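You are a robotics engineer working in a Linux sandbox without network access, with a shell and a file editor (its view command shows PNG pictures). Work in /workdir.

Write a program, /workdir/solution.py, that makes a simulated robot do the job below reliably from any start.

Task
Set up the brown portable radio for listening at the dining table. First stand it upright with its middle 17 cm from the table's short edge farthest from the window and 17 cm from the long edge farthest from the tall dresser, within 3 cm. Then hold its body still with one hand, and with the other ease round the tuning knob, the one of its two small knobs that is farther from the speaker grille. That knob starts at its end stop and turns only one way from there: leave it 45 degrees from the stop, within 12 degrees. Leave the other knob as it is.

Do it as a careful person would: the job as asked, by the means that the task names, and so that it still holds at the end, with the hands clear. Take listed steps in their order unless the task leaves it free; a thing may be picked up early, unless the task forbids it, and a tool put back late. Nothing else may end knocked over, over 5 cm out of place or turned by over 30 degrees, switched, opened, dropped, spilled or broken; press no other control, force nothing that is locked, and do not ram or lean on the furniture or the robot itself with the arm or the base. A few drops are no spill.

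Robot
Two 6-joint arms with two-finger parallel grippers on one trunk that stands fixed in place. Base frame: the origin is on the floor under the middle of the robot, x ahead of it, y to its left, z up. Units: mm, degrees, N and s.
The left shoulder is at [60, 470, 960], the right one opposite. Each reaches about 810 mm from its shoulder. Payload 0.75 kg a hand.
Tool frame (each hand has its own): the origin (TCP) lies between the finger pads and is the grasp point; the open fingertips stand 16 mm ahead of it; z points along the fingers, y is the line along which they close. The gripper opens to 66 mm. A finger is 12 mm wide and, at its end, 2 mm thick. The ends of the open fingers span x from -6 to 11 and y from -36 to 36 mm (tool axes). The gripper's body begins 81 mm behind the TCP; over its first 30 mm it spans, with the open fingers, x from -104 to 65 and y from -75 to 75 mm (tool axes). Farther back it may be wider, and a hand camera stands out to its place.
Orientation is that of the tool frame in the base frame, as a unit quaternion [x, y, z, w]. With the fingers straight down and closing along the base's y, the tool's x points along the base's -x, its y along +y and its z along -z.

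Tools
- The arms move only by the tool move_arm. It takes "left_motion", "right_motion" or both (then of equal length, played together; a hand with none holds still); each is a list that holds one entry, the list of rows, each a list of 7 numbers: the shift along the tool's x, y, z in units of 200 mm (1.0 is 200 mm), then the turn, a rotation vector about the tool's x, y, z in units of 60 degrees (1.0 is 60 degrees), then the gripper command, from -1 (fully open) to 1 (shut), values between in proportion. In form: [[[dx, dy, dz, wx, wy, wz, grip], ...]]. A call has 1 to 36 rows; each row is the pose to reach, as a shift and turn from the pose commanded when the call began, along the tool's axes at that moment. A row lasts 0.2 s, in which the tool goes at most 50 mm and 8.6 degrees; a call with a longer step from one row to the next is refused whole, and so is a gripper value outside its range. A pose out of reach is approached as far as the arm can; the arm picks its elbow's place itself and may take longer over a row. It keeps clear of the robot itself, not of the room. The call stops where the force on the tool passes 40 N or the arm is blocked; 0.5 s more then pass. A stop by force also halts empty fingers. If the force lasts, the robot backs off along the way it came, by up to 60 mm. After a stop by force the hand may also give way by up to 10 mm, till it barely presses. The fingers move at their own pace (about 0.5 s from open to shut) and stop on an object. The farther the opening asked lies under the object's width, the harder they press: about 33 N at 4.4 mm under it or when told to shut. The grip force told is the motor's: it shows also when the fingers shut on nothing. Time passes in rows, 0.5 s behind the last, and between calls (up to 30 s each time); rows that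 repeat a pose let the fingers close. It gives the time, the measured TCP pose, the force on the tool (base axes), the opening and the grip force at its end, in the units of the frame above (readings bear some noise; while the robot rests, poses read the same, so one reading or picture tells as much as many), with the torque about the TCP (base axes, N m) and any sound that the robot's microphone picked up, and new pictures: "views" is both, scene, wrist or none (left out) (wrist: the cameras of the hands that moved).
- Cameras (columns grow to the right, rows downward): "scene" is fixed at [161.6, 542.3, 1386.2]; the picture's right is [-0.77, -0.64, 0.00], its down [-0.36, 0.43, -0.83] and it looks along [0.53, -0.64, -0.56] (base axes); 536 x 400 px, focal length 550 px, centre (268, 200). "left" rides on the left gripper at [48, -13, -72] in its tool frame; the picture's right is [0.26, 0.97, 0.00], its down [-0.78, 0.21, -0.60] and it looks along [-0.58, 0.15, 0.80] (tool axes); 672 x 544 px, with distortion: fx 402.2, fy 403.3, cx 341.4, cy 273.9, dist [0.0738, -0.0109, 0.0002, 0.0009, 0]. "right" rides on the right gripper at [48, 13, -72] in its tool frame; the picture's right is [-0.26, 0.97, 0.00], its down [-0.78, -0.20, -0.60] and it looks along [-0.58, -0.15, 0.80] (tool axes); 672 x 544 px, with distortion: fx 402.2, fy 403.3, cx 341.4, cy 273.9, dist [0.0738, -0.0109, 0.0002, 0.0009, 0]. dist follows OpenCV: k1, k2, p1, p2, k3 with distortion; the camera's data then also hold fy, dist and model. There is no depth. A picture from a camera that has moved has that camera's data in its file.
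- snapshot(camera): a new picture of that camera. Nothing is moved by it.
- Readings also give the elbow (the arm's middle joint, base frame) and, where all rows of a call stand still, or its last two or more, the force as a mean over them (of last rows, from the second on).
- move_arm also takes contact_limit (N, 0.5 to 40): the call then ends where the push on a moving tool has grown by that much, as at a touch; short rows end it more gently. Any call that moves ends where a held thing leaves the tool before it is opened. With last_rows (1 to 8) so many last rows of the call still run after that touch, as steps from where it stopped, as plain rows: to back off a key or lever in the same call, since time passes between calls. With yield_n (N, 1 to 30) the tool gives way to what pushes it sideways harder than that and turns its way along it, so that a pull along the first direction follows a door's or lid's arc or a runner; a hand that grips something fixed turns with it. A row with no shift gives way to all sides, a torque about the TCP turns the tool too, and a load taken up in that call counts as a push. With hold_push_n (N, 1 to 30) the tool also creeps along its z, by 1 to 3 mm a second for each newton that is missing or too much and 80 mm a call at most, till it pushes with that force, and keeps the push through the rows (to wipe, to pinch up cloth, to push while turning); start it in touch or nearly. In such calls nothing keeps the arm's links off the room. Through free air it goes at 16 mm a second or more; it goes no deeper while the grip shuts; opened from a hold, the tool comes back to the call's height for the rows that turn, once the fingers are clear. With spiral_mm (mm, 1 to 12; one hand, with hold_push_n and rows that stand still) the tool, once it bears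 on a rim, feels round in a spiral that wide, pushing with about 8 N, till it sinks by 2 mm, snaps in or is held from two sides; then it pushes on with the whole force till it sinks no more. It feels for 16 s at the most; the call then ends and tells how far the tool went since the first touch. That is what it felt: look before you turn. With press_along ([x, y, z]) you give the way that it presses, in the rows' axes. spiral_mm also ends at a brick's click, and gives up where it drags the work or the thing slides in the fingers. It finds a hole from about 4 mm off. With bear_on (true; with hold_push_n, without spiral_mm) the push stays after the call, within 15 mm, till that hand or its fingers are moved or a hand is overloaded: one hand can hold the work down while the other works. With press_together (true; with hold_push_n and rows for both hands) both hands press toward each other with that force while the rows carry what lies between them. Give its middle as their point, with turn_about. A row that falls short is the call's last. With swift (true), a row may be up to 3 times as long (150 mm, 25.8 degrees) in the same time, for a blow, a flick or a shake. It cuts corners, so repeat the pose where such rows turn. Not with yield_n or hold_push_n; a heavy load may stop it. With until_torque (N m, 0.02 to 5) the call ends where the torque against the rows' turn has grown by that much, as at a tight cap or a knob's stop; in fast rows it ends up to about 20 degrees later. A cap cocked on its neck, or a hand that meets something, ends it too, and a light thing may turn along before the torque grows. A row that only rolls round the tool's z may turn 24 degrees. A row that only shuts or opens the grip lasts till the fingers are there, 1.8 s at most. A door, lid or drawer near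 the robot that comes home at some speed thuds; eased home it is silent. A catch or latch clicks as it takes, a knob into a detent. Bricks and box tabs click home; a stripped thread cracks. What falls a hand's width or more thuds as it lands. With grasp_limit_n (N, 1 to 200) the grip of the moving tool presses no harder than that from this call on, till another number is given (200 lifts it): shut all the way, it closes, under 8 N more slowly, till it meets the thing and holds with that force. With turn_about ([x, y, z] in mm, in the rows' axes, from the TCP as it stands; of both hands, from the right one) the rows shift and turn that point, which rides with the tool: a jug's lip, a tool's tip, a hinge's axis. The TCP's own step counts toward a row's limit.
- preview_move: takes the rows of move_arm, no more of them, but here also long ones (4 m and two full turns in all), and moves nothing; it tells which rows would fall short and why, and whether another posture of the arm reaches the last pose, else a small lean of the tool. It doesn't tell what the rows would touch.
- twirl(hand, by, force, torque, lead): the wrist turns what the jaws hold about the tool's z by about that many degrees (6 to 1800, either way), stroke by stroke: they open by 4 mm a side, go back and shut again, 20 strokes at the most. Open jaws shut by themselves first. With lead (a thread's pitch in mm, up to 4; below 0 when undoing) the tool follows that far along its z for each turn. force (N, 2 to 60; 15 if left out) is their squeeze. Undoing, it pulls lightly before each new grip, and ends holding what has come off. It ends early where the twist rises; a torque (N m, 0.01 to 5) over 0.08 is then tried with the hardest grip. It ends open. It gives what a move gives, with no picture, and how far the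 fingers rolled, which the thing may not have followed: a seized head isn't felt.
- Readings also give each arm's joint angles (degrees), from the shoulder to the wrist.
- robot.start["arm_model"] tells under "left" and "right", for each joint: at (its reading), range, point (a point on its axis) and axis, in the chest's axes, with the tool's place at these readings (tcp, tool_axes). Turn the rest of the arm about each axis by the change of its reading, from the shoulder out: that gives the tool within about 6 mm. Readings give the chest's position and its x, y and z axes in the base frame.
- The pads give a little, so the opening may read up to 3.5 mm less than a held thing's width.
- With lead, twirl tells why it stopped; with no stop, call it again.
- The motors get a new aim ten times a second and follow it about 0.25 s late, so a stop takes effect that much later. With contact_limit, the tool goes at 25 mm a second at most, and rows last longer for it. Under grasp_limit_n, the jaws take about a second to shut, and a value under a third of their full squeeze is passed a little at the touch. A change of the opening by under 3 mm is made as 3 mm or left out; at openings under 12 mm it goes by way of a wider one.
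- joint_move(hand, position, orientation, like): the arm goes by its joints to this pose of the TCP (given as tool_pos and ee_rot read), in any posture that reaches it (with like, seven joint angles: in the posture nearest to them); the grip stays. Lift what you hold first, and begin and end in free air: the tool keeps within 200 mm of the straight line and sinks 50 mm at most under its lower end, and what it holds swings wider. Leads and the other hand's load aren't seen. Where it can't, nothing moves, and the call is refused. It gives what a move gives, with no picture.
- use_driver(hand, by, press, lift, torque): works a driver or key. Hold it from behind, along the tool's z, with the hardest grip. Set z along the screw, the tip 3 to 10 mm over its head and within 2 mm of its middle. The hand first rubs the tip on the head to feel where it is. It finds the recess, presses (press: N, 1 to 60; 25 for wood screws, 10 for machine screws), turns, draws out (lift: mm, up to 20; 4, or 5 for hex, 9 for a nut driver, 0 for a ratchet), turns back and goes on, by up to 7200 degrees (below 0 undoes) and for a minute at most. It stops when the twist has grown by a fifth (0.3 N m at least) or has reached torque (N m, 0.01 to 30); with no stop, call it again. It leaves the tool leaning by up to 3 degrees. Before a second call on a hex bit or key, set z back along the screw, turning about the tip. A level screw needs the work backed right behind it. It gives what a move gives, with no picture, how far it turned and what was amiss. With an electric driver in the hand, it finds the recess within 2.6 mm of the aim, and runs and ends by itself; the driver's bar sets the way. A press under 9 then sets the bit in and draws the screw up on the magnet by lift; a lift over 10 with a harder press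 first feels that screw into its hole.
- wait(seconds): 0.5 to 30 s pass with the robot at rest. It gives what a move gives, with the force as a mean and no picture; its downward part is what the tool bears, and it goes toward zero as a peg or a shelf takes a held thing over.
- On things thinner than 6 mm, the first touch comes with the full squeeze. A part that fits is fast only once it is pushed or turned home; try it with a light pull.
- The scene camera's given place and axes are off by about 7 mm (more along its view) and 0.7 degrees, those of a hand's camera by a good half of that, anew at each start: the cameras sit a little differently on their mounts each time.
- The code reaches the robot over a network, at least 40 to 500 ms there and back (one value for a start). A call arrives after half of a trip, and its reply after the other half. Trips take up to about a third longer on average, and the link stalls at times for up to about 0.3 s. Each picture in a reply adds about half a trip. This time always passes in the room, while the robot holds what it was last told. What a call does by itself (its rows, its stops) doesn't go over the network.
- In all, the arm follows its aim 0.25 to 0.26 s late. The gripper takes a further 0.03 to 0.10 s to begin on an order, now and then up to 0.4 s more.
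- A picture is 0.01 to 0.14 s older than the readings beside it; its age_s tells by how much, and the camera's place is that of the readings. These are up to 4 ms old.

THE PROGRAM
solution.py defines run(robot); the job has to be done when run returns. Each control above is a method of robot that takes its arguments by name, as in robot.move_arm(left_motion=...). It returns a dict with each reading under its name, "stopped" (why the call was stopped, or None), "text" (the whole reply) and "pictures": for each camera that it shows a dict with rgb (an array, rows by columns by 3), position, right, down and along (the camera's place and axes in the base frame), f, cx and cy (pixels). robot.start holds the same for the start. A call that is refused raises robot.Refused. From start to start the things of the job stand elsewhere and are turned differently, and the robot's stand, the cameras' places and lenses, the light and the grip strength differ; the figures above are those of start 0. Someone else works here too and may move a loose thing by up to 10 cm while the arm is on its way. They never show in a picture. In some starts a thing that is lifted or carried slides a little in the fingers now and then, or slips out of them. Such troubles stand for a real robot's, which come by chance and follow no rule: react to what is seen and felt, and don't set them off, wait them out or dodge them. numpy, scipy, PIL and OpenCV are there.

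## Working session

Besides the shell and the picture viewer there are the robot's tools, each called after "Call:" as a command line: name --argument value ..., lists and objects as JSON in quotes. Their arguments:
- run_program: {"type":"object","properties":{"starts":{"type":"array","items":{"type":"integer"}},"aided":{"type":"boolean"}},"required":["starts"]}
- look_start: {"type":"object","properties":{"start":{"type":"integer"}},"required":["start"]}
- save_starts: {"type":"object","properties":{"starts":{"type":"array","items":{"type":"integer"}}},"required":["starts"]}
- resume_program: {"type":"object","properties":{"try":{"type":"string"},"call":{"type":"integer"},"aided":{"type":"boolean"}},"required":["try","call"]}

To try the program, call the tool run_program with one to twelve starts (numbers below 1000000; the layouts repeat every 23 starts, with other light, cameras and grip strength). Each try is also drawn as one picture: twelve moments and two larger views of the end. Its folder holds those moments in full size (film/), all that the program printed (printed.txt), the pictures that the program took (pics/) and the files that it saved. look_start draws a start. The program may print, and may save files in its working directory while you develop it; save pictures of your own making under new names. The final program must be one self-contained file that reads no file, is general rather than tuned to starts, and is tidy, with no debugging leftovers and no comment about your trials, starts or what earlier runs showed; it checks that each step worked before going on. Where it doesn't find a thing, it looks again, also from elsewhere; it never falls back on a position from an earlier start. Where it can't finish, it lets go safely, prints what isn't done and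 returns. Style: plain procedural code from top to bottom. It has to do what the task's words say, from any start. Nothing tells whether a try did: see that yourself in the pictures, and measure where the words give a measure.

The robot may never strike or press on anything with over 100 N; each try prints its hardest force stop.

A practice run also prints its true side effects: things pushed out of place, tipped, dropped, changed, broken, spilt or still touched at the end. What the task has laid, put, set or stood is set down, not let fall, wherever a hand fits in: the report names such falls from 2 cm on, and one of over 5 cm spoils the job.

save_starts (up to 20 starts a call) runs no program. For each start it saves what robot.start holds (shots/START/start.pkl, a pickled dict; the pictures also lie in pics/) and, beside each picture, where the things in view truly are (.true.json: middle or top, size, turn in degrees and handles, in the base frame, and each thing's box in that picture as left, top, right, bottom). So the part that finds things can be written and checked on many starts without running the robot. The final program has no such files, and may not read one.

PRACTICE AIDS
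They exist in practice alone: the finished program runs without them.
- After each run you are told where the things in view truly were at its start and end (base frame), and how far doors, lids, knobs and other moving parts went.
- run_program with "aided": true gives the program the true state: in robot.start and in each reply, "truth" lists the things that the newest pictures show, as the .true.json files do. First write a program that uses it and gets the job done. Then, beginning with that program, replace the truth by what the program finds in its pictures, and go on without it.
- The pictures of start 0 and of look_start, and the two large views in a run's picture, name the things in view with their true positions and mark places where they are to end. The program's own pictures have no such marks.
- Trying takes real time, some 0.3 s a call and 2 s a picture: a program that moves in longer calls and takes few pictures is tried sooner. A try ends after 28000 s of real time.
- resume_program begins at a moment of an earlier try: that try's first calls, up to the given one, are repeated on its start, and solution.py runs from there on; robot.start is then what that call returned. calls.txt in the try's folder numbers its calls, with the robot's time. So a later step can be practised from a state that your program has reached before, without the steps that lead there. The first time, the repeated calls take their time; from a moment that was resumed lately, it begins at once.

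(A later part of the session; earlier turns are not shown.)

View /workdir/tmp/sheet0.png

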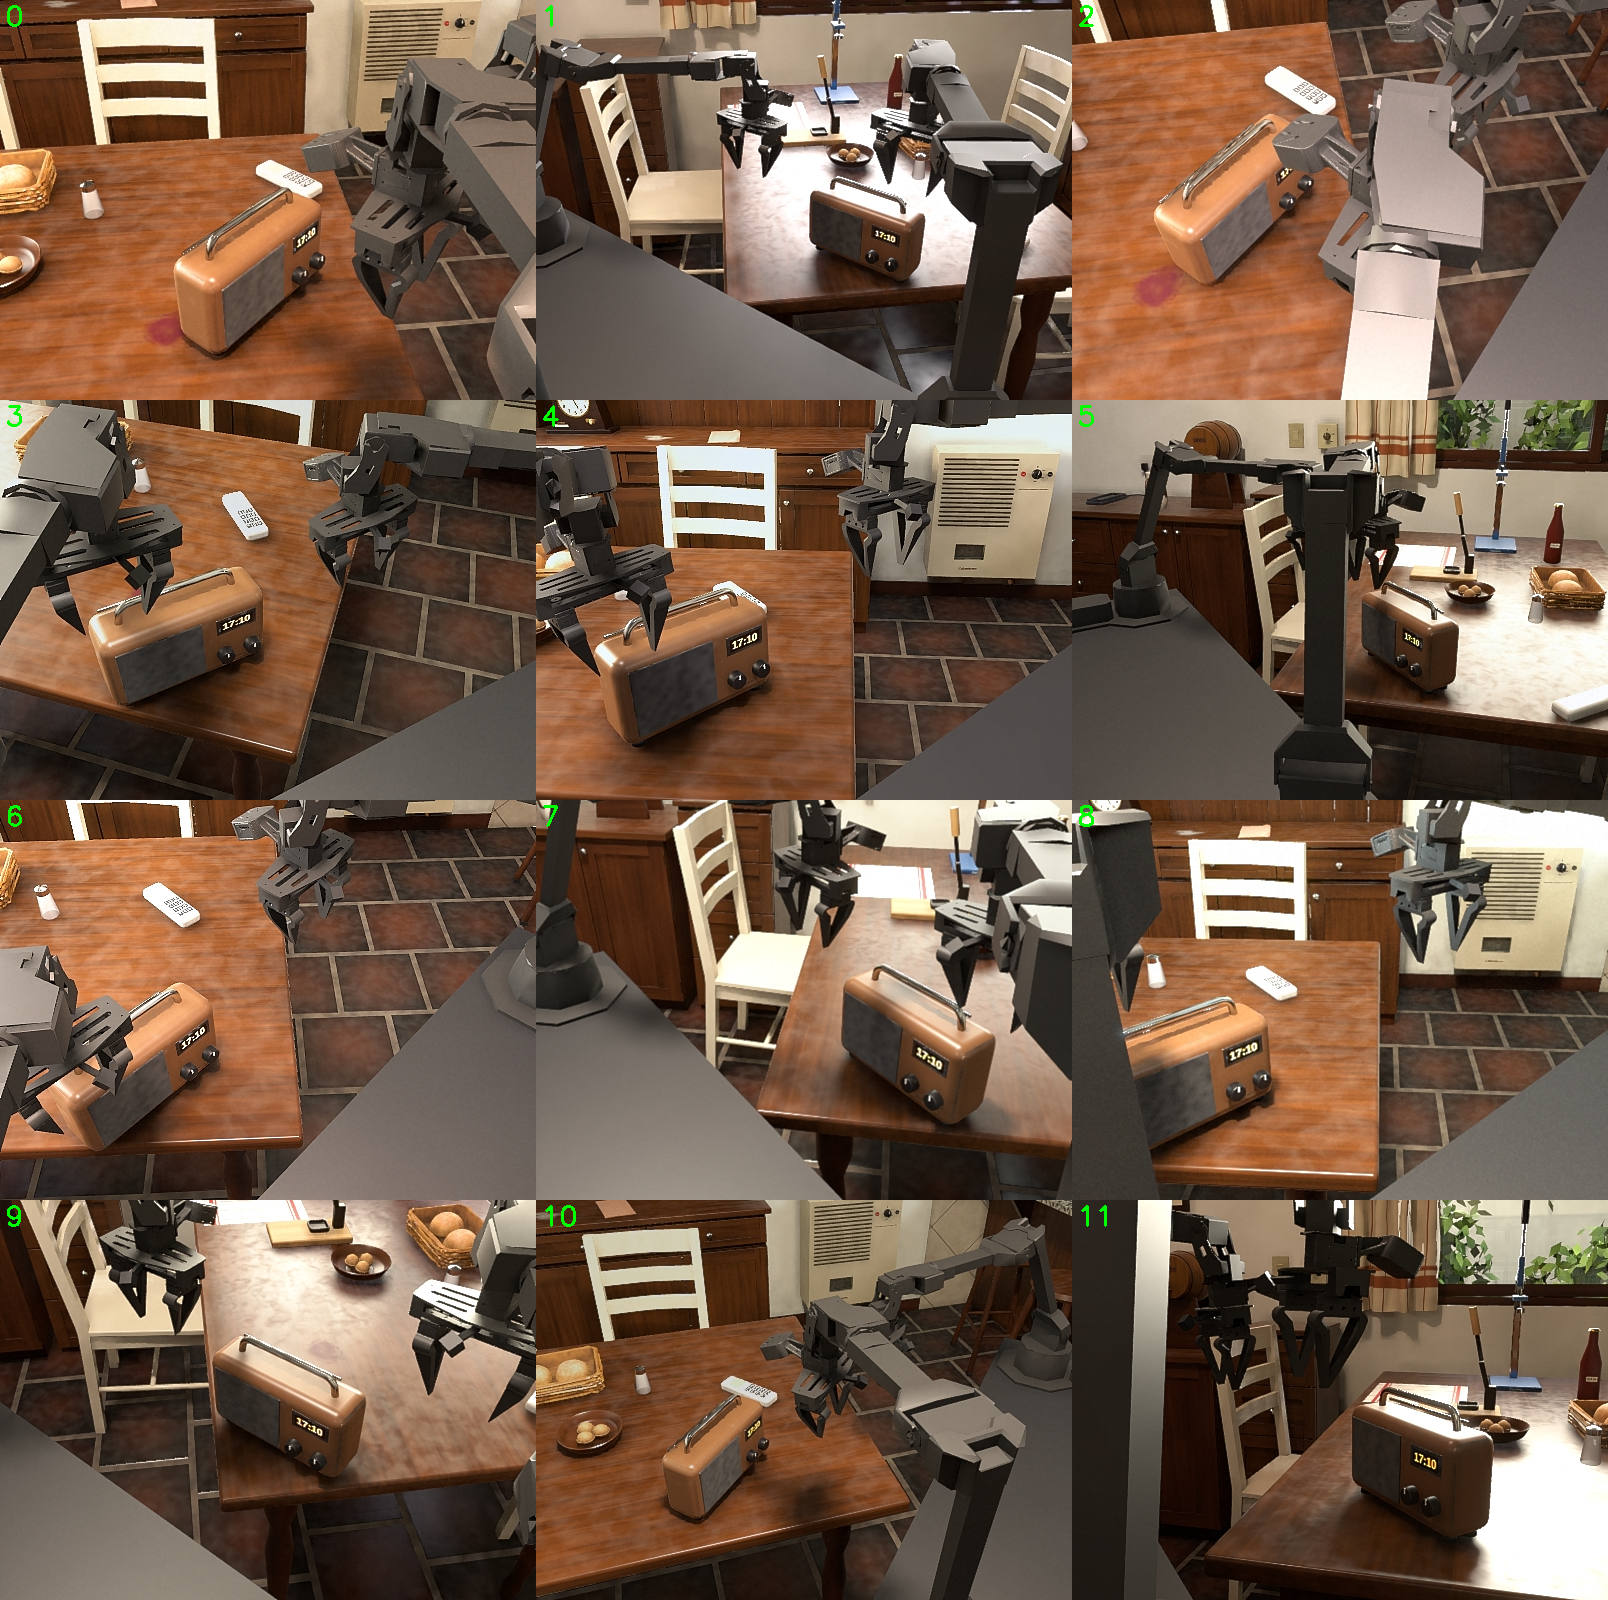

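View /workdir/tmp/sheet1.png

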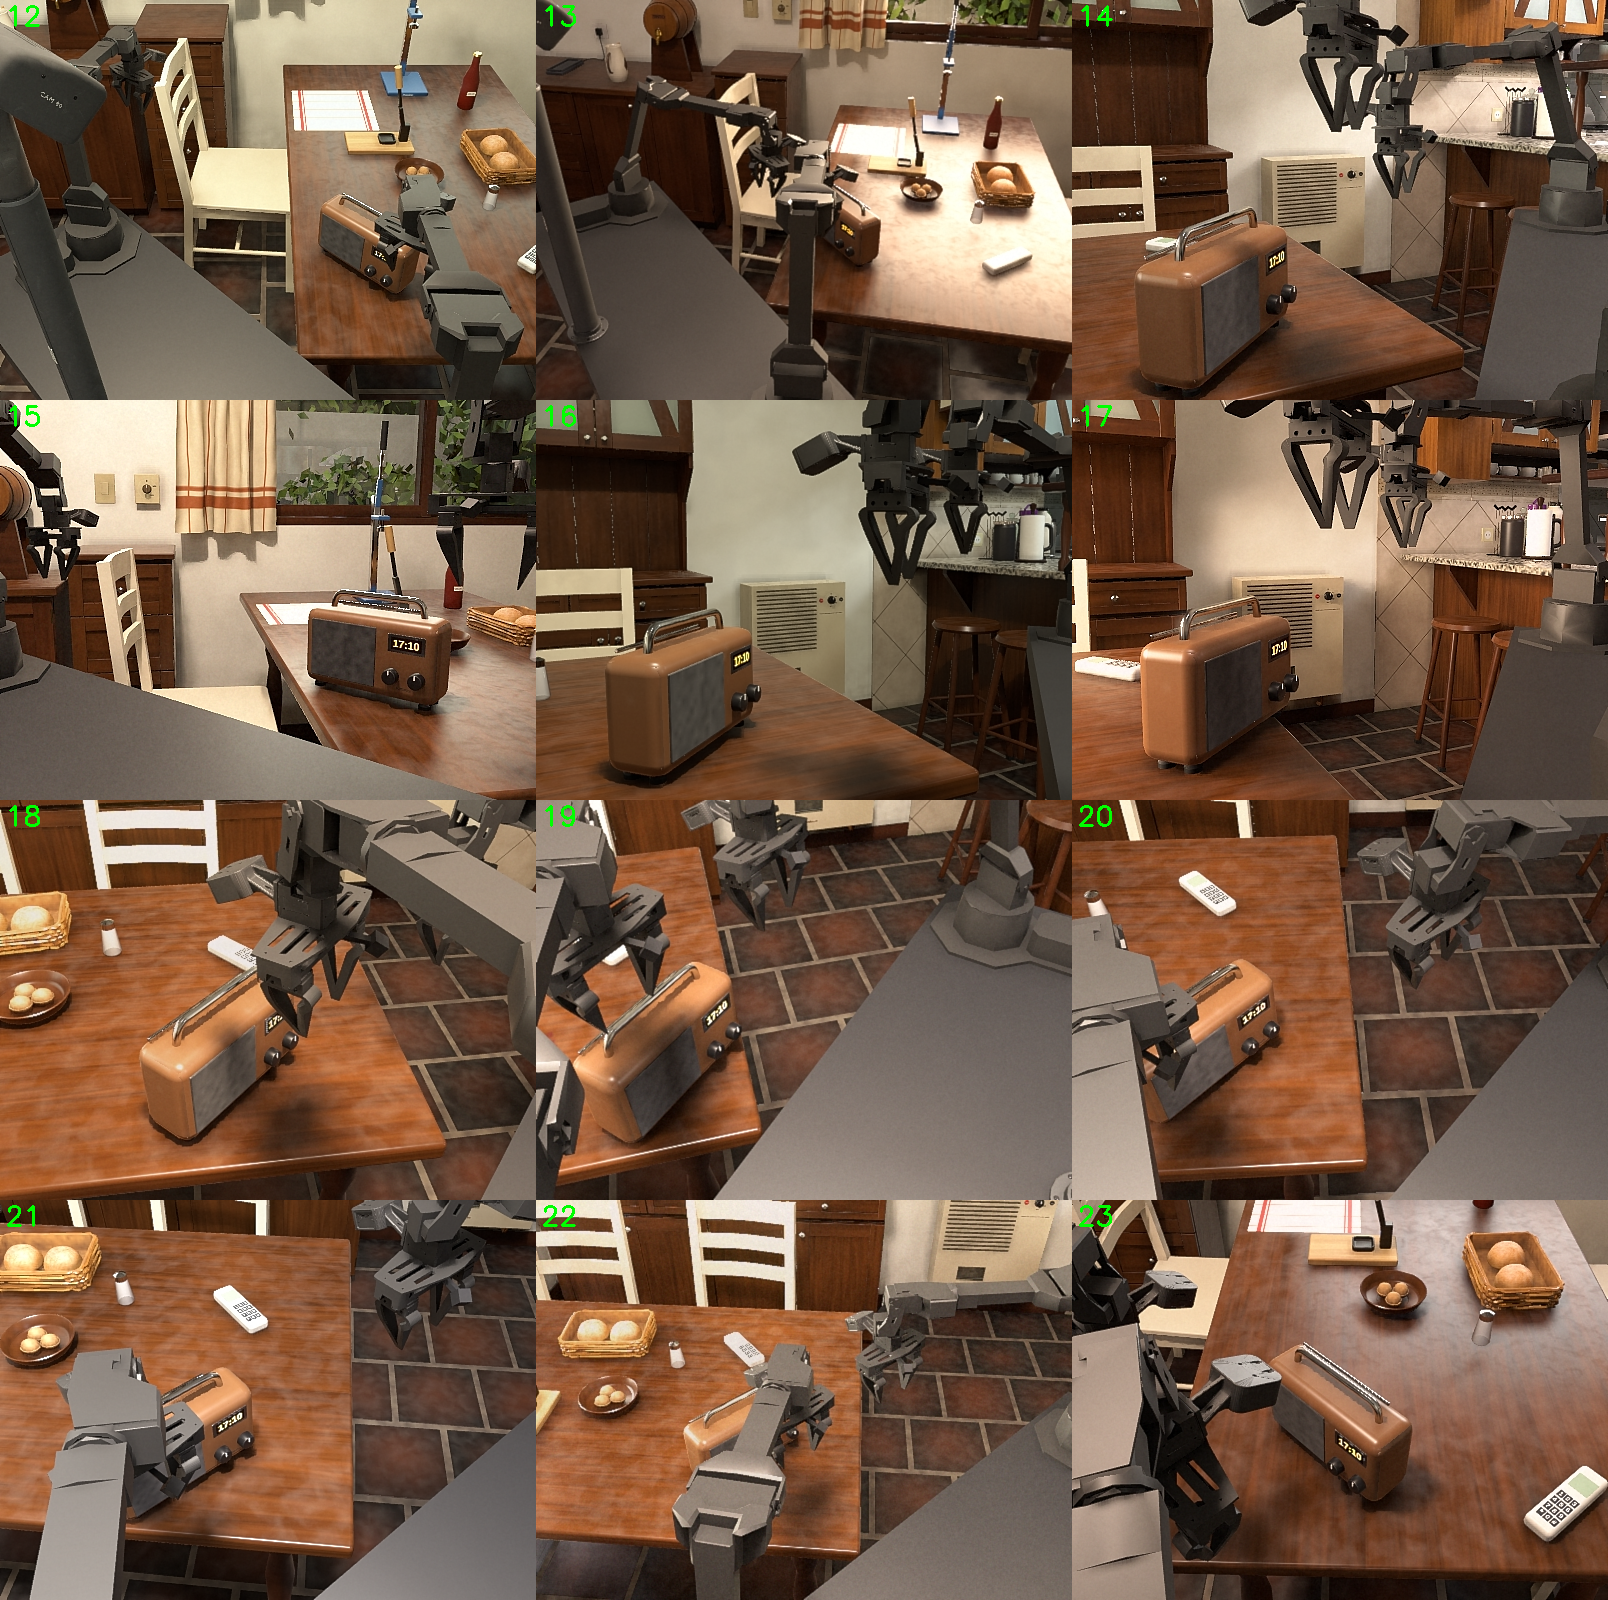

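```bash
cd /workdir; cat > tmp/geo.py <<'E'
import pickle, json, numpy as np, cv2
from PIL import Image
def load(s):
    d=pickle.load(open(f'/workdir/shots/{s}/start.pkl','rb'))
    th={}
    for c in ('scene','left','right'):
        for x in json.load(open(f'/workdir/shots/{s}/pics/000_{c}.true.json'))['things']: th[x['name']]=x
    return d,th
def proj(p,P):
    R=np.array([p['right'],p['down'],p['along']]); q=(np.atleast_2d(P)-np.array(p['position']))@R.T
    x=q[:,0]/q[:,2];y=q[:,1]/q[:,2]
    if 'dist' in p:
        k1,k2,p1,p2,k3=p['dist'];r2=x*x+y*y;g=1+k1*r2+k2*r2*r2
        x,y=x*g+2*p1*x*y+p2*(r2+2*x*x),y*g+p1*(r2+2*y*y)+2*p2*x*y
    return np.c_[p['f']*x+p['cx'],p.get('fy',p['f'])*y+p['cy']],q[:,2]
E
cat > tmp/t1.py <<'E'
from geo import *
rows=[]
for s in (3,9,12,19):
    d,th=load(s); T=th['dining table']; c=np.array(T['top']); a=np.array([.7071,.7071,0]); b=np.array([.7071,-.7071,0])
    k=c-750*a-450*b
    print(s,k)
    row=[]
    for cam in ('scene','left','right'):
        p=d['pictures'][cam]; im=p['rgb'].copy()
        P=np.vstack([k+np.linspace(0,900,46)[:,None]*a,k+np.linspace(0,900,46)[:,None]*b])
        uv,z=proj(p,P)
        for (u,v),zz in zip(uv,z):
            if zz>50 and abs(u)<2000 and abs(v)<2000: cv2.circle(im,(int(u),int(v)),1,(0,255,0),-1)
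        row.append(cv2.resize(im,(int(im.shape[1]*400/im.shape[0]),400)))
    rows.append(np.hstack(row))
Image.fromarray(np.vstack(rows)).save('/workdir/tmp/a.png')
E
cd tmp; python3 t1.py; python3 - <<'E'
from geo import *
for s in range(40):
    d,th=load(s)
    T=th.get('dining table')
    if T:
        c=np.array(T['top']); a=np.array([.7071,.7071,0]); b=np.array([.7071,-.7071,0]); k=c-750*a-450*b; g=k+170*a+170*b
        print(s,k.round(),g.round(),(np.array(th['radio']['centre'])-g).round()[:2], d['pictures']['left']['f'],d['pictures']['right']['f'],d['pictures']['left']['dist'])
E
```

```text
3 [247.48 105.87 760.  ]
9 [ 2.8248e+02 -1.3000e-01  7.6000e+02]
0 [247. 106. 760.] [488. 106. 760.] [112. -47.] 402.2 402.2 [ 0.0738 -0.0109  0.0002  0.0009  0.    ]
1 [212.  71. 760.] [453.  71. 760.] [  70. -135.] 402.2 402.2 [ 0.0738 -0.0109  0.0002  0.0009  0.    ]
2 [212.  71. 760.] [453.  71. 760.] [147. -93.] 402.2 402.2 [ 0.0738 -0.0109  0.0002  0.0009  0.    ]
3 [247. 106. 760.] [488. 106. 760.] [-11.  76.] 402.2 402.2 [ 0.0738 -0.0109  0.0002  0.0009  0.    ]
4 [212.  71. 760.] [453.  71. 760.] [78. 45.] 402.2 402.2 [ 0.0738 -0.0109  0.0002  0.0009  0.    ]
5 [212.  71. 760.] [453.  71. 760.] [ 67. -84.] 402.2 402.2 [ 0.0738 -0.0109  0.0002  0.0009  0.    ]
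6 [212.  -0. 760.] [453.  -0. 760.] [  2. 110.] 402.2 402.2 [ 0.0738 -0.0109  0.0002  0.0009  0.    ]
7 [212.  71. 760.] [453.  71. 760.] [  2. -89.] 402.2 402.2 [ 0.0738 -0.0109  0.0002  0.0009  0.    ]
8 [247. 106. 760.] [488. 106. 760.] [ 35. 131.] 402.2 402.2 [ 0.0738 -0.0109  0.0002  0.0009  0.    ]
9 [282.  -0. 760.] [523.  -0. 760.] [-67.  -1.] 402.2 402.2 [ 0.0738 -0.0109  0.0002  0.0009  0.    ]
10 [212.  71. 760.] [453.  71. 760.] [147. 145.] 402.2 402.2 [ 0.0738 -0.0109  0.0002  0.0009  0.    ]
14 [212.  71. 760.] [453.  71. 760.] [ 68. 128.] 402.2 402.2 [ 0.0738 -0.0109  0.0002  0.0009  0.    ]
16 [247. 106. 760.] [488. 106. 760.] [148.  64.] 402.2 402.2 [ 0.0738 -0.0109  0.0002  0.0009  0.    ]
17 [282. 142. 760.] [523. 142. 760.] [   0. -114.] 402.2 402.2 [ 0.0738 -0.0109  0.0002  0.0009  0.    ]
18 [247. 106. 760.] [488. 106. 760.] [ 83. 109.] 402.2 402.2 [ 0.0738 -0.0109  0.0002  0.0009  0.    ]
19 [212.  71. 760.] [453.  71. 760.] [-69.  -2.] 402.2 402.2 [ 0.0738 -0.0109  0.0002  0.0009  0.    ]
20 [247. 106. 760.] [488. 106. 760.] [66. 48.] 402.2 402.2 [ 0.0738 -0.0109  0.0002  0.0009  0.    ]
21 [212.  71. 760.] [453.  71. 760.] [ 50. 120.] 402.2 402.2 [ 0.0738 -0.0109  0.0002  0.0009  0.    ]
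22 [212.  71. 760.] [453.  71. 760.] [115.  20.] 402.2 402.2 [ 0.0738 -0.0109  0.0002  0.0009  0.    ]
23 [247. 106. 760.] [488. 106. 760.] [112. -47.] 402.2 402.2 [ 0.0738 -0.0109  0.0002  0.0009  0.    ]
24 [212.  71. 760.] [453.  71. 760.] [  70. -135.] 402.2 402.2 [ 0.0738 -0.0109  0.0002  0.0009  0.    ]
25 [212.  71. 760.] [453.  71. 760.] [147. -93.] 402.2 402.2 [ 0.0738 -0.0109  0.0002  0.0009  0.    ]
26 [247. 106. 760.] [488. 106. 760.] [-11.  76.] 402.2 402.2 [ 0.0738 -0.0109  0.0002  0.0009  0.    ]
27 [212.  71. 760.] [453.  71. 760.] [78. 45.] 402.2 402.2 [ 0.0738 -0.0109  0.0002  0.0009  0.    ]
28 [212.  71. 760.] [453.  71. 760.] [ 67. -84.] 402.2 402.2 [ 0.0738 -0.0109  0.0002  0.0009  0.    ]
29 [212.  -0. 760.] [453.  -0. 760.] [  2. 110.] 402.2 402.2 [ 0.0738 -0.0109  0.0002  0.0009  0.    ]
30 [212.  71. 760.] [453.  71. 760.] [  2. -89.] 402.2 402.2 [ 0.0738 -0.0109  0.0002  0.0009  0.    ]
31 [247. 106. 760.] [488. 106. 760.] [ 35. 131.] 402.2 402.2 [ 0.0738 -0.0109  0.0002  0.0009  0.    ]
33 [212.  71. 760.] [453.  71. 760.] [147. 145.] 402.2 402.2 [ 0.0738 -0.0109  0.0002  0.0009  0.    ]
34 [247.  35. 760.] [488.  35. 760.] [ 93. -38.] 402.2 402.2 [ 0.0738 -0.0109  0.0002  0.0009  0.    ]
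35 [212. -71. 760.] [453. -71. 760.] [84. 70.] 402.2 402.2 [ 0.0738 -0.0109  0.0002  0.0009  0.    ]
36 [212. -70. 760.] [453. -70. 760.] [91. 93.] 402.2 402.2 [ 0.0738 -0.0109  0.0002  0.0009  0.    ]
38 [ 212. -141.  760.] [ 453. -141.  760.] [114. 163.] 402.2 402.2 [ 0.0738 -0.0109  0.0002  0.0009  0.    ]
39 [247. 106. 760.] [488. 106. 760.] [148.  64.] 402.2 402.2 [ 0.0738 -0.0109  0.0002  0.0009  0.    ]Traceback (most recent call last):
  File "/workdir/tmp/t1.py", line 4, in <module>
    d,th=load(s); T=th['dining table']; c=np.array(T['top']); a=np.array([.7071,.7071,0]); b=np.array([.7071,-.7071,0])
                    ~~^^^^^^^^^^^^^^^^
KeyError: 'dining table'
```

View /workdir/tmp/a.png

```text
The path /workdir/tmp/a.png does not exist. Please provide a valid path.
```

```bash
cd /workdir/tmp; sed -i 's/(3,9,12,19)/(3,9,38,19)/' t1.py; python3 t1.py
```

```text
3 [247.48 105.87 760.  ]
9 [ 2.8248e+02 -1.3000e-01  7.6000e+02]
38 [ 212.48 -141.13  760.  ]
19 [212.48  70.87 760.  ]
```

View /workdir/tmp/a.png

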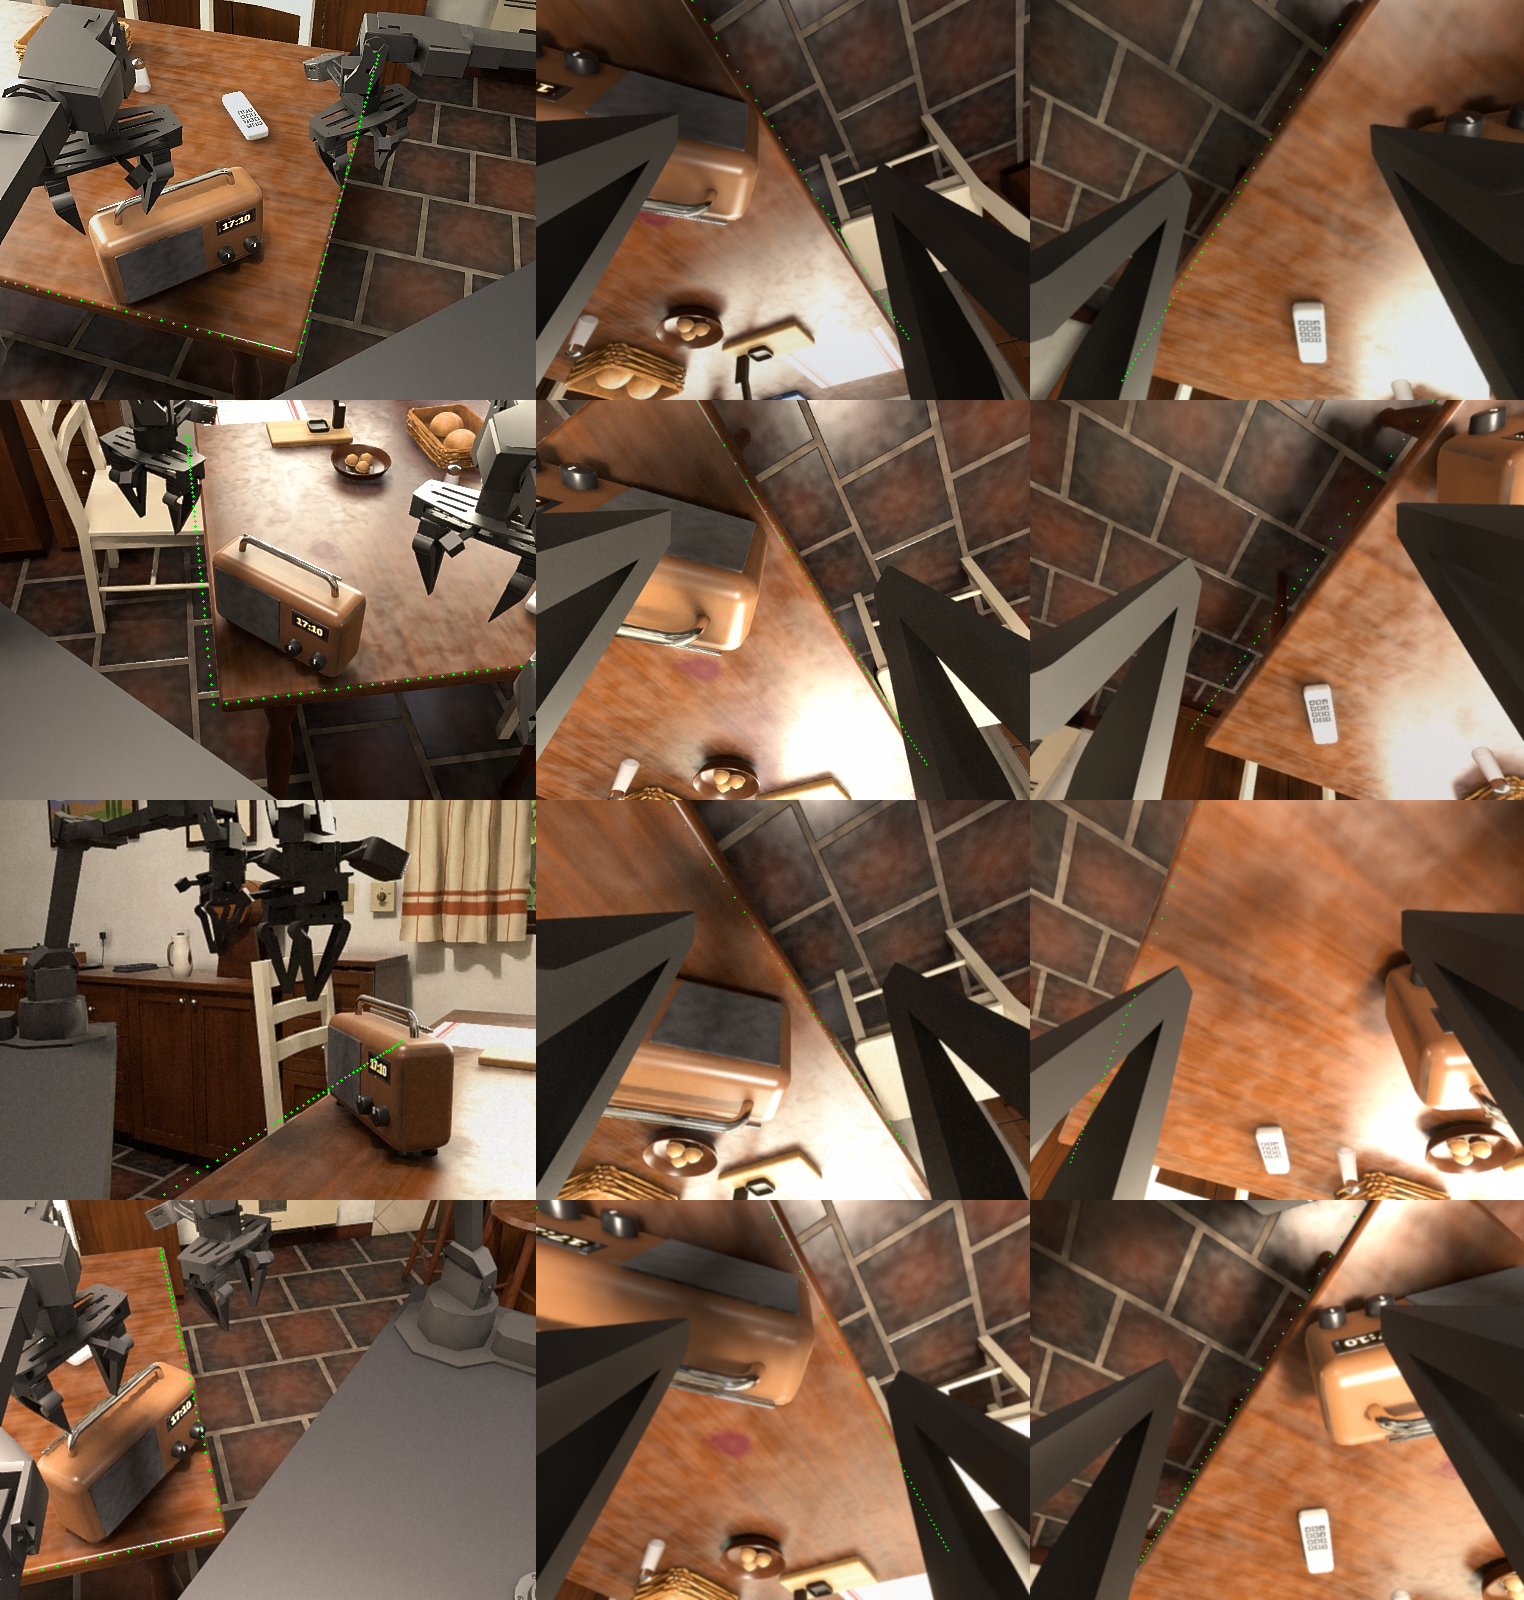

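```bash
cd /workdir; mkdir -p dev; cat > dev/lib0.py <<'E'
import pickle
import numpy as np
from scipy.spatial.transform import Rotation as Rot

S = {}
def pose(R, p):
    T = np.eye(4); T[:3, :3] = R; T[:3, 3] = p
    return T
def rot(axis, deg):
    a = np.array(axis, float)
    return Rot.from_rotvec(a / np.linalg.norm(a) * np.radians(deg)).as_matrix()
X, Y, Z = np.eye(3)
DOWN = np.diag([-1., 1., -1.])
def tool(hand):
    r = S['r']
    return pose(Rot.from_quat(r[hand + '_ee_rot']).as_matrix(), r[hand + '_tool_pos'])
def begin(robot):
    S.update(robot=robot, r=robot.start, grip={'left': -1., 'right': -1.}, log=[], truth={})
    note(robot.start, 'start')
def note(r, tag=''):
    if 'left_tool_pos' in r: S['r'] = r
    for t in r.get('truth') or []:
        S['truth'][t['name']] = t
    if r.get('pictures'):
        S['log'].append(dict(tag=tag, r={k: v for k, v in S['r'].items() if k != 'pictures'}, pictures=r['pictures'], truth=dict(S['truth'])))
    return r
def dump():
    pickle.dump(S['log'], open('log.pkl', 'wb'))
def rows_for(hand, T, n):
    D = np.linalg.inv(tool(hand)) @ T
    w = Rot.from_matrix(D[:3, :3]).as_rotvec(degrees=True)
    s = np.arange(1, n + 1) / n
    s = 0.5 * s + 0.5 * (0.5 - 0.5 * np.cos(np.pi * s))
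    return [[*(D[:3, 3] * k / 200), *(w * k / 60), S['grip'][hand]] for k in s]
def move(goals, mm=35., deg=6., tag='', hold=0, **kw):
    n = 1
    for h, T in goals.items():
        D = np.linalg.inv(tool(h)) @ T
        n = max(n, int(np.ceil(max(np.linalg.norm(D[:3, 3]) / mm, np.degrees(Rot.from_matrix(D[:3, :3]).magnitude()) / deg))))
    assert n + hold <= 36, n
    a = {}
    for h, T in goals.items():
        rows = rows_for(h, T, n)
        a[h + '_motion'] = [[[float(v) for v in r] for r in rows + [rows[-1]] * hold]]
    r = note(S['robot'].move_arm(**a, **kw), tag)
    for h, T in goals.items():
        D = np.linalg.inv(T) @ tool(h)
        print(tag, h, 't=%.1f' % r['t'], 'err', (tool(h)[:3, 3] - T[:3, 3]).round(1), Rot.from_matrix(D[:3, :3]).as_rotvec(degrees=True).round(1), 'F', r[h + '_ft_force'], 'gap', r[h + '_finger_gap'], r[h + '_finger_force'], 'q', r[h + '_joint angles'], r['stopped'])
    return r
def snap(cam, tag=''):
    return note(S['robot'].snapshot(camera=cam), tag)['pictures'][cam]
E
cat > dev/e1.py <<'E'
def run(robot):
    begin(robot)
    print(robot.start['truth'])
    c = np.array(S['truth']['radio']['centre'])
    for h, sg in (('left', 1), ('right', -1)):
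        pass
    move({'left': pose(DOWN, [170, 170, 1120]), 'right': pose(DOWN, [170, -170, 1120])}, tag='survey', views='both')
    print(S['r']['text'])
    move({'left': pose(rot(Z, -30) @ DOWN, [170, 220, 1120]), 'right': pose(rot(Z, 45) @ DOWN, [220, -220, 1100])}, tag='survey2', views='both')
    move({'left': pose(DOWN, [200, 450, 1120]), 'right': pose(rot(Z, 15) @ rot(Y, -30) @ DOWN, [330, -20, 950])}, tag='front', views='both')
    move({'right': pose(rot(Z, 15) @ rot(Y, -55) @ DOWN, [400, -20, 870])}, tag='front2', views='both')
    move({'right': pose(rot(Z, 5) @ rot(Y, -60) @ DOWN, [480, -40, 840])}, tag='front3', views='both')
    move({'right': pose(rot(Z, 15) @ rot(Y, -30) @ DOWN, [330, -120, 950])}, tag='back')
    move({'right': pose(rot(Z, 75) @ rot(Y, -30) @ DOWN, [520, -250, 930])}, tag='side', views='wrist')
    move({'right': pose(rot(Z, 90) @ DOWN, [600, -150, 1020])}, tag='side2', views='wrist')
    move({'right': pose(rot(Z, 0) @ DOWN, [250, -300, 1100]), 'left': pose(rot(Z, -45) @ DOWN, [400, 250, 1100])}, tag='away', views='wrist')
    move({'left': pose(rot(Z, -90) @ DOWN, c + [0, 100, 220])}, tag='top', views='both')
    move({'left': pose(rot(Z, -90) @ DOWN, c + [0, 0, 170])}, tag='top2', views='both')
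    dump()
E
cat dev/lib0.py dev/e1.py > solution.py
```

```text
(no output)
```

Call:
run_program --starts '[0]' --aided true

```text
start 0: the program ran to its end; ended at 22 s after 11 calls; force stops 0; side effects: none; picture: runs/003_start0/film.png
truly, at the start (base frame, mm): radio middle [600.0, 59.0, 856.0], turned -90.0 degrees; dining table top [1096.0, 318.0, 760.0], turned -135.0 degrees; radio tuning knob middle [548.0, -40.0, 816.0], turned to 0.0 degrees (shut 0.0, open 270.0); radio volume knob middle [548.0, 7.0, 816.0], turned to 0.0 degrees (shut 0.0, open 270.0)
truly, at the end (base frame, mm): radio middle [600.0, 59.0, 856.0], turned -90.0 degrees; radio tuning knob middle [548.0, -40.0, 816.0], turned to 0.0 degrees (shut 0.0, open 270.0); radio volume knob middle [548.0, 7.0, 816.0], turned to 0.0 degrees (shut 0.0, open 270.0)
truly, parts that move: radio tuning knob turns from 0 (shut) to 270 (open) degrees: 0 at the start, 0 to 0 on the way, 0 at the end; radio volume knob turns from 0 (shut) to 270 (open) degrees: 0 at the start, 0 to 0 on the way, 0 at the end
_finger_gap: 66.1
left_finger_force: 0.1
left_joint angles: [69.8, -5.2, 0.0, 86.4, -0.3, 100.3, 69.6]
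left_elbow: [71.1, 440.1, 1264.1]
right_tool_pos: [172.0, -169.0, 1114.7]
right_ee_rot: [0.0, 1.0, -0.004, 0.0]
right_ft_force: [3.3, 9.2, 2.4]
right_wrist_torque: [0.39, -0.01, 0.05]
right_finger_gap: 66.1
right_finger_force: 0.0
right_joint angles: [69.7, -6.2, 0.0, 86.6, -0.2, 100.1, 69.6]
right_elbow: [68.9, -445.0, 1264.9]
left joints allow a turn about the tool's z of: [240.0, -100.0]
right joints allow a turn about the tool's z of: [100.0, -240.0]
chest position: [-0.2, -0.1, 959.8]
chest axes: [[1.0, 0.0, 0.0], [0.0, 1.0, 0.0], [0.0, 0.0, 1.0]]
survey2 left t=4.1 err [-1.8 -1.   6.8] [ 0.7 -1.3 -0.1] F [3.8, -12.9, 8.0] gap 66.1 0.0 q [66.8, -15.9, 0.0, 94.0, -0.2, 100.6, 36.8] None
survey2 right t=4.1 err [-1.4  1.3  2.9] [ 0.  0. -0.] F [6.6, 13.3, 6.7] gap 66.1 0.0 q [57.7, -11.3, 0.0, 94.3, 0.0, 97.1, 12.7] None
front left t=6.4 err [-1.1  3.1  1.1] [0.9 0.5 0.3] F [9.5, -3.2, 9.4] gap 66.1 0.1 q [5.6, -39.5, 0.0, 111.7, 0.9, 108.1, 5.6] None
front right t=6.4 err [-2.2 -6.7  7.4] [-0.3 -0.1  0.3] F [-5.2, -14.1, -0.4] gap 66.1 0.1 q [67.6, 21.1, 0.0, 85.9, -28.2, 56.8, 65.2] None
front2 right t=8.1 err [1.9 5.4 5.6] [-0.3 -0.3  0.8] F [0.0, 2.2, 5.5] gap 66.1 0.0 q [65.9, 33.7, 0.0, 94.8, -79.4, 40.2, 111.8] None
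front3 right t=9.4 err [-0.7 -0.6 -6.2] [-0.3  0.3 -0.7] F [-8.2, -13.2, 6.0] gap 66.1 0.0 q [59.1, 45.0, 0.0, 85.6, -85.8, 44.4, 118.1] None
back right t=11.3 err [  0.6   3.1 -11. ] [ 1.2  0.  -0.2] F [8.2, 13.4, -2.9] gap 66.1 0.1 q [62.4, 9.0, 0.0, 107.8, -31.3, 47.3, 65.8] None
side right t=14.1 err [-4.5  1.6  9.6] [-0.2 -1.2  0.1] F [-14.7, -4.1, -1.0] gap 66.1 0.0 q [15.8, 21.6, 0.0, 89.2, 32.3, 56.7, -74.2] None
side2 right t=15.6 err [-29.5 -37.3 -29.5] [  1.3 -12.    5.7] F [-22.0, -12.8, -6.4] gap 66.1 0.0 q [25.6, 50.9, 0.0, 23.1, 10.0, 98.9, -56.6] None
away right t=19.4 err [ 2.7 -2.3 -6.3] [ 0.5  0.  -0.3] F [10.1, 6.8, 5.4] gap 66.1 0.0 q [41.3, -19.1, 0.0, 103.3, -0.3, 96.2, 40.9] None
away left t=19.4 err [-1.2  3.1 -1.1] [ 0.   0.  -0.3] F [-16.5, 10.8, -11.9] gap 66.1 0.0 q [32.6, 9.2, 0.0, 70.8, -0.1, 100.0, -12.1] None
top left t=20.9 err [-108.1   46.5   11.8] [  0.3   0.7 -24.2] F [-14.2, 7.5, -6.4] gap 66.1 0.0 q [31.6, 43.4, 0.0, 16.5, -0.3, 120.8, -34.4] None
top2 left t=21.9 err [-106.7  146.3   62.3] [ -0.    0.3 -23.9] F [-11.9, 7.8, -5.7] gap 66.1 0.2 q [31.5, 43.8, 0.0, 15.6, -0.3, 120.9, -34.7] None
```

```bash
cd /workdir; ls runs/003_start0 runs/003_start0/pics; cat runs/003_start0/calls.txt | cut -c1-200; head -c 1500 runs/003_start0/printed.txt; cat > tmp/sheet.py <<'E'
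import sys, pickle, numpy as np, cv2
from PIL import Image
def sheet(ims, out, cols=3, w=536):
    h=int(w*544/672); L=[]
    for t,im in ims:
        im=cv2.resize(np.ascontiguousarray(im),(w,h),interpolation=cv2.INTER_AREA); cv2.putText(im,t,(5,20),0,0.6,(0,255,0),2); L.append(im)
    while len(L)%cols: L.append(np.zeros_like(L[0]))
    Image.fromarray(np.vstack([np.hstack(L[i:i+cols]) for i in range(0,len(L),cols)])).save(out)
if __name__=='__main__':
    log=pickle.load(open(sys.argv[1]+'/log.pkl','rb'))
    want=sys.argv[2].split(',')
    ims=[(f"{i} {e['tag']} {c}",p['rgb']) for i,e in enumerate(log) for c,p in e['pictures'].items() if f"{e['tag']}:{c}" in want or e['tag'] in want or c in want or f"{i}:{c}" in want]
    sheet(ims,'/workdir/tmp/a.png',int(sys.argv[3]) if len(sys.argv)>3 else 3,int(sys.argv[4]) if len(sys.argv)>4 else 536)
E
python3 tmp/sheet.py runs/003_start0 survey,survey2:left,survey2:right,front:right,front2:right,front3:right,front3:scene,side:right,side2:right,top:left
```

```text
runs/003_start0:
calls.txt
film
film.png
log.pkl
pics
printed.txt
solution.py

runs/003_start0/pics:
000_left.json
000_left.png
000_right.json
000_right.png
000_scene.json
000_scene.png
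001_left.json
001_left.png
001_right.json
001_right.png
001_scene.json
001_scene.png
002_left.json
002_left.png
002_right.json
002_right.png
002_scene.json
002_scene.png
003_left.json
003_left.png
003_right.json
003_right.png
003_scene.json
003_scene.png
004_right.json
004_right.png
004_scene.json
004_scene.png
005_right.json
005_right.png
005_scene.json
005_scene.png
007_right.json
007_right.png
008_right.json
008_right.png
010_left.json
010_left.png
010_right.json
010_right.png
011_left.json
011_left.png
011_scene.json
011_scene.png
012_left.json
012_left.png
012_scene.json
012_scene.png
1 1.8 s move_arm
2 4.1 s move_arm
3 6.4 s move_arm
4 8.1 s move_arm
5 9.4 s move_arm
6 11.3 s move_arm
7 14.1 s move_arm
8 15.6 s move_arm
9 19.4 s move_arm
10 20.9 s move_arm
11 21.9 s move_arm
[{'name': 'radio', 'centre': [600.0, 59.0, 856.0], 'size': [260.0, 86.0, 192.0], 'yaw': -90.0, 'tilt': 0, 'foot_top_z': [760.0, 952.0], 'handles': [[600.0, 59.0, 944.0]]}, {'name': 'dining table', 'top': [1096.0, 318.0, 760.0], 'size': [1420.0, 820.0], 'yaw': -135.0}, {'name': 'radio tuning knob', 'centre': [548.0, -40.0, 816.0], 'handles': [[547.0, -40.0, 816.0]], 'moves': 'turns', 'axis': [1.0, 0.0, 0.0], 'pivot': [557.0, -40.0, 816.0], 'now': 0.0, 'shut_open': [0.0, 270.0]}, {'name': 'radio volume knob', 'centre': [548.0, 7.0, 816.0], 'handles': [[547.0, 7.0, 816.0]], 'moves': 'turns', 'axis': [1.0, 0.0, 0.0], 'pivot': [557.0, 7.0, 816.0], 'now': 0.0, 'shut_open': [0.0, 270.0]}]
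survey left t=1.8 err [ 2.9 -2.9 -9.7] [-1.5  0.2  0. ] F [1.7, -0.9, -9.3] gap 66.1 0.1 q [69.8, -5.2, 0.0, 86.4, -0.3, 100.3, 69.6] None
survey right t=1.8 err [ 2.   1.  -5.3] [0.5 0.  0. ] F [3.3, 9.2, 2.4] gap 66.1 0.0 q [69.7, -6.2, 0.0, 86.6, -0.2, 100.1, 69.6] None
t: 1.8
left_tool_pos: [172.9, 167.1, 1110.3]
left_ee_rot: [0.0, 1.0, 0.013, -0.002]
left_ft_force: [1.7, -0.9, -9.3]
left_wrist_torque: [-0.33, 0.01, -0.07]
left_finger_gap: 66.1
left_finger_force: 0.1
left_joint angles: [69.8, -5.2, 0.0, 86.4, -0.3, 100.3, 69.6]
left_elbow: [71.1, 440.1, 1264.1]
right_tool_pos: [172.0, -169.0, 1114.7]
right_ee_rot: [0.0, 1.0, -0.004, 0.0]
right_ft_force: [3.3, 9.2, 2.4]
right_wrist_torque: [0.39, -0.01, 0.05]
right_finger_gap: 66.1
right_finger_force: 0.0
right_joint angles: [69.7, -6.2, 0.0, 86
```

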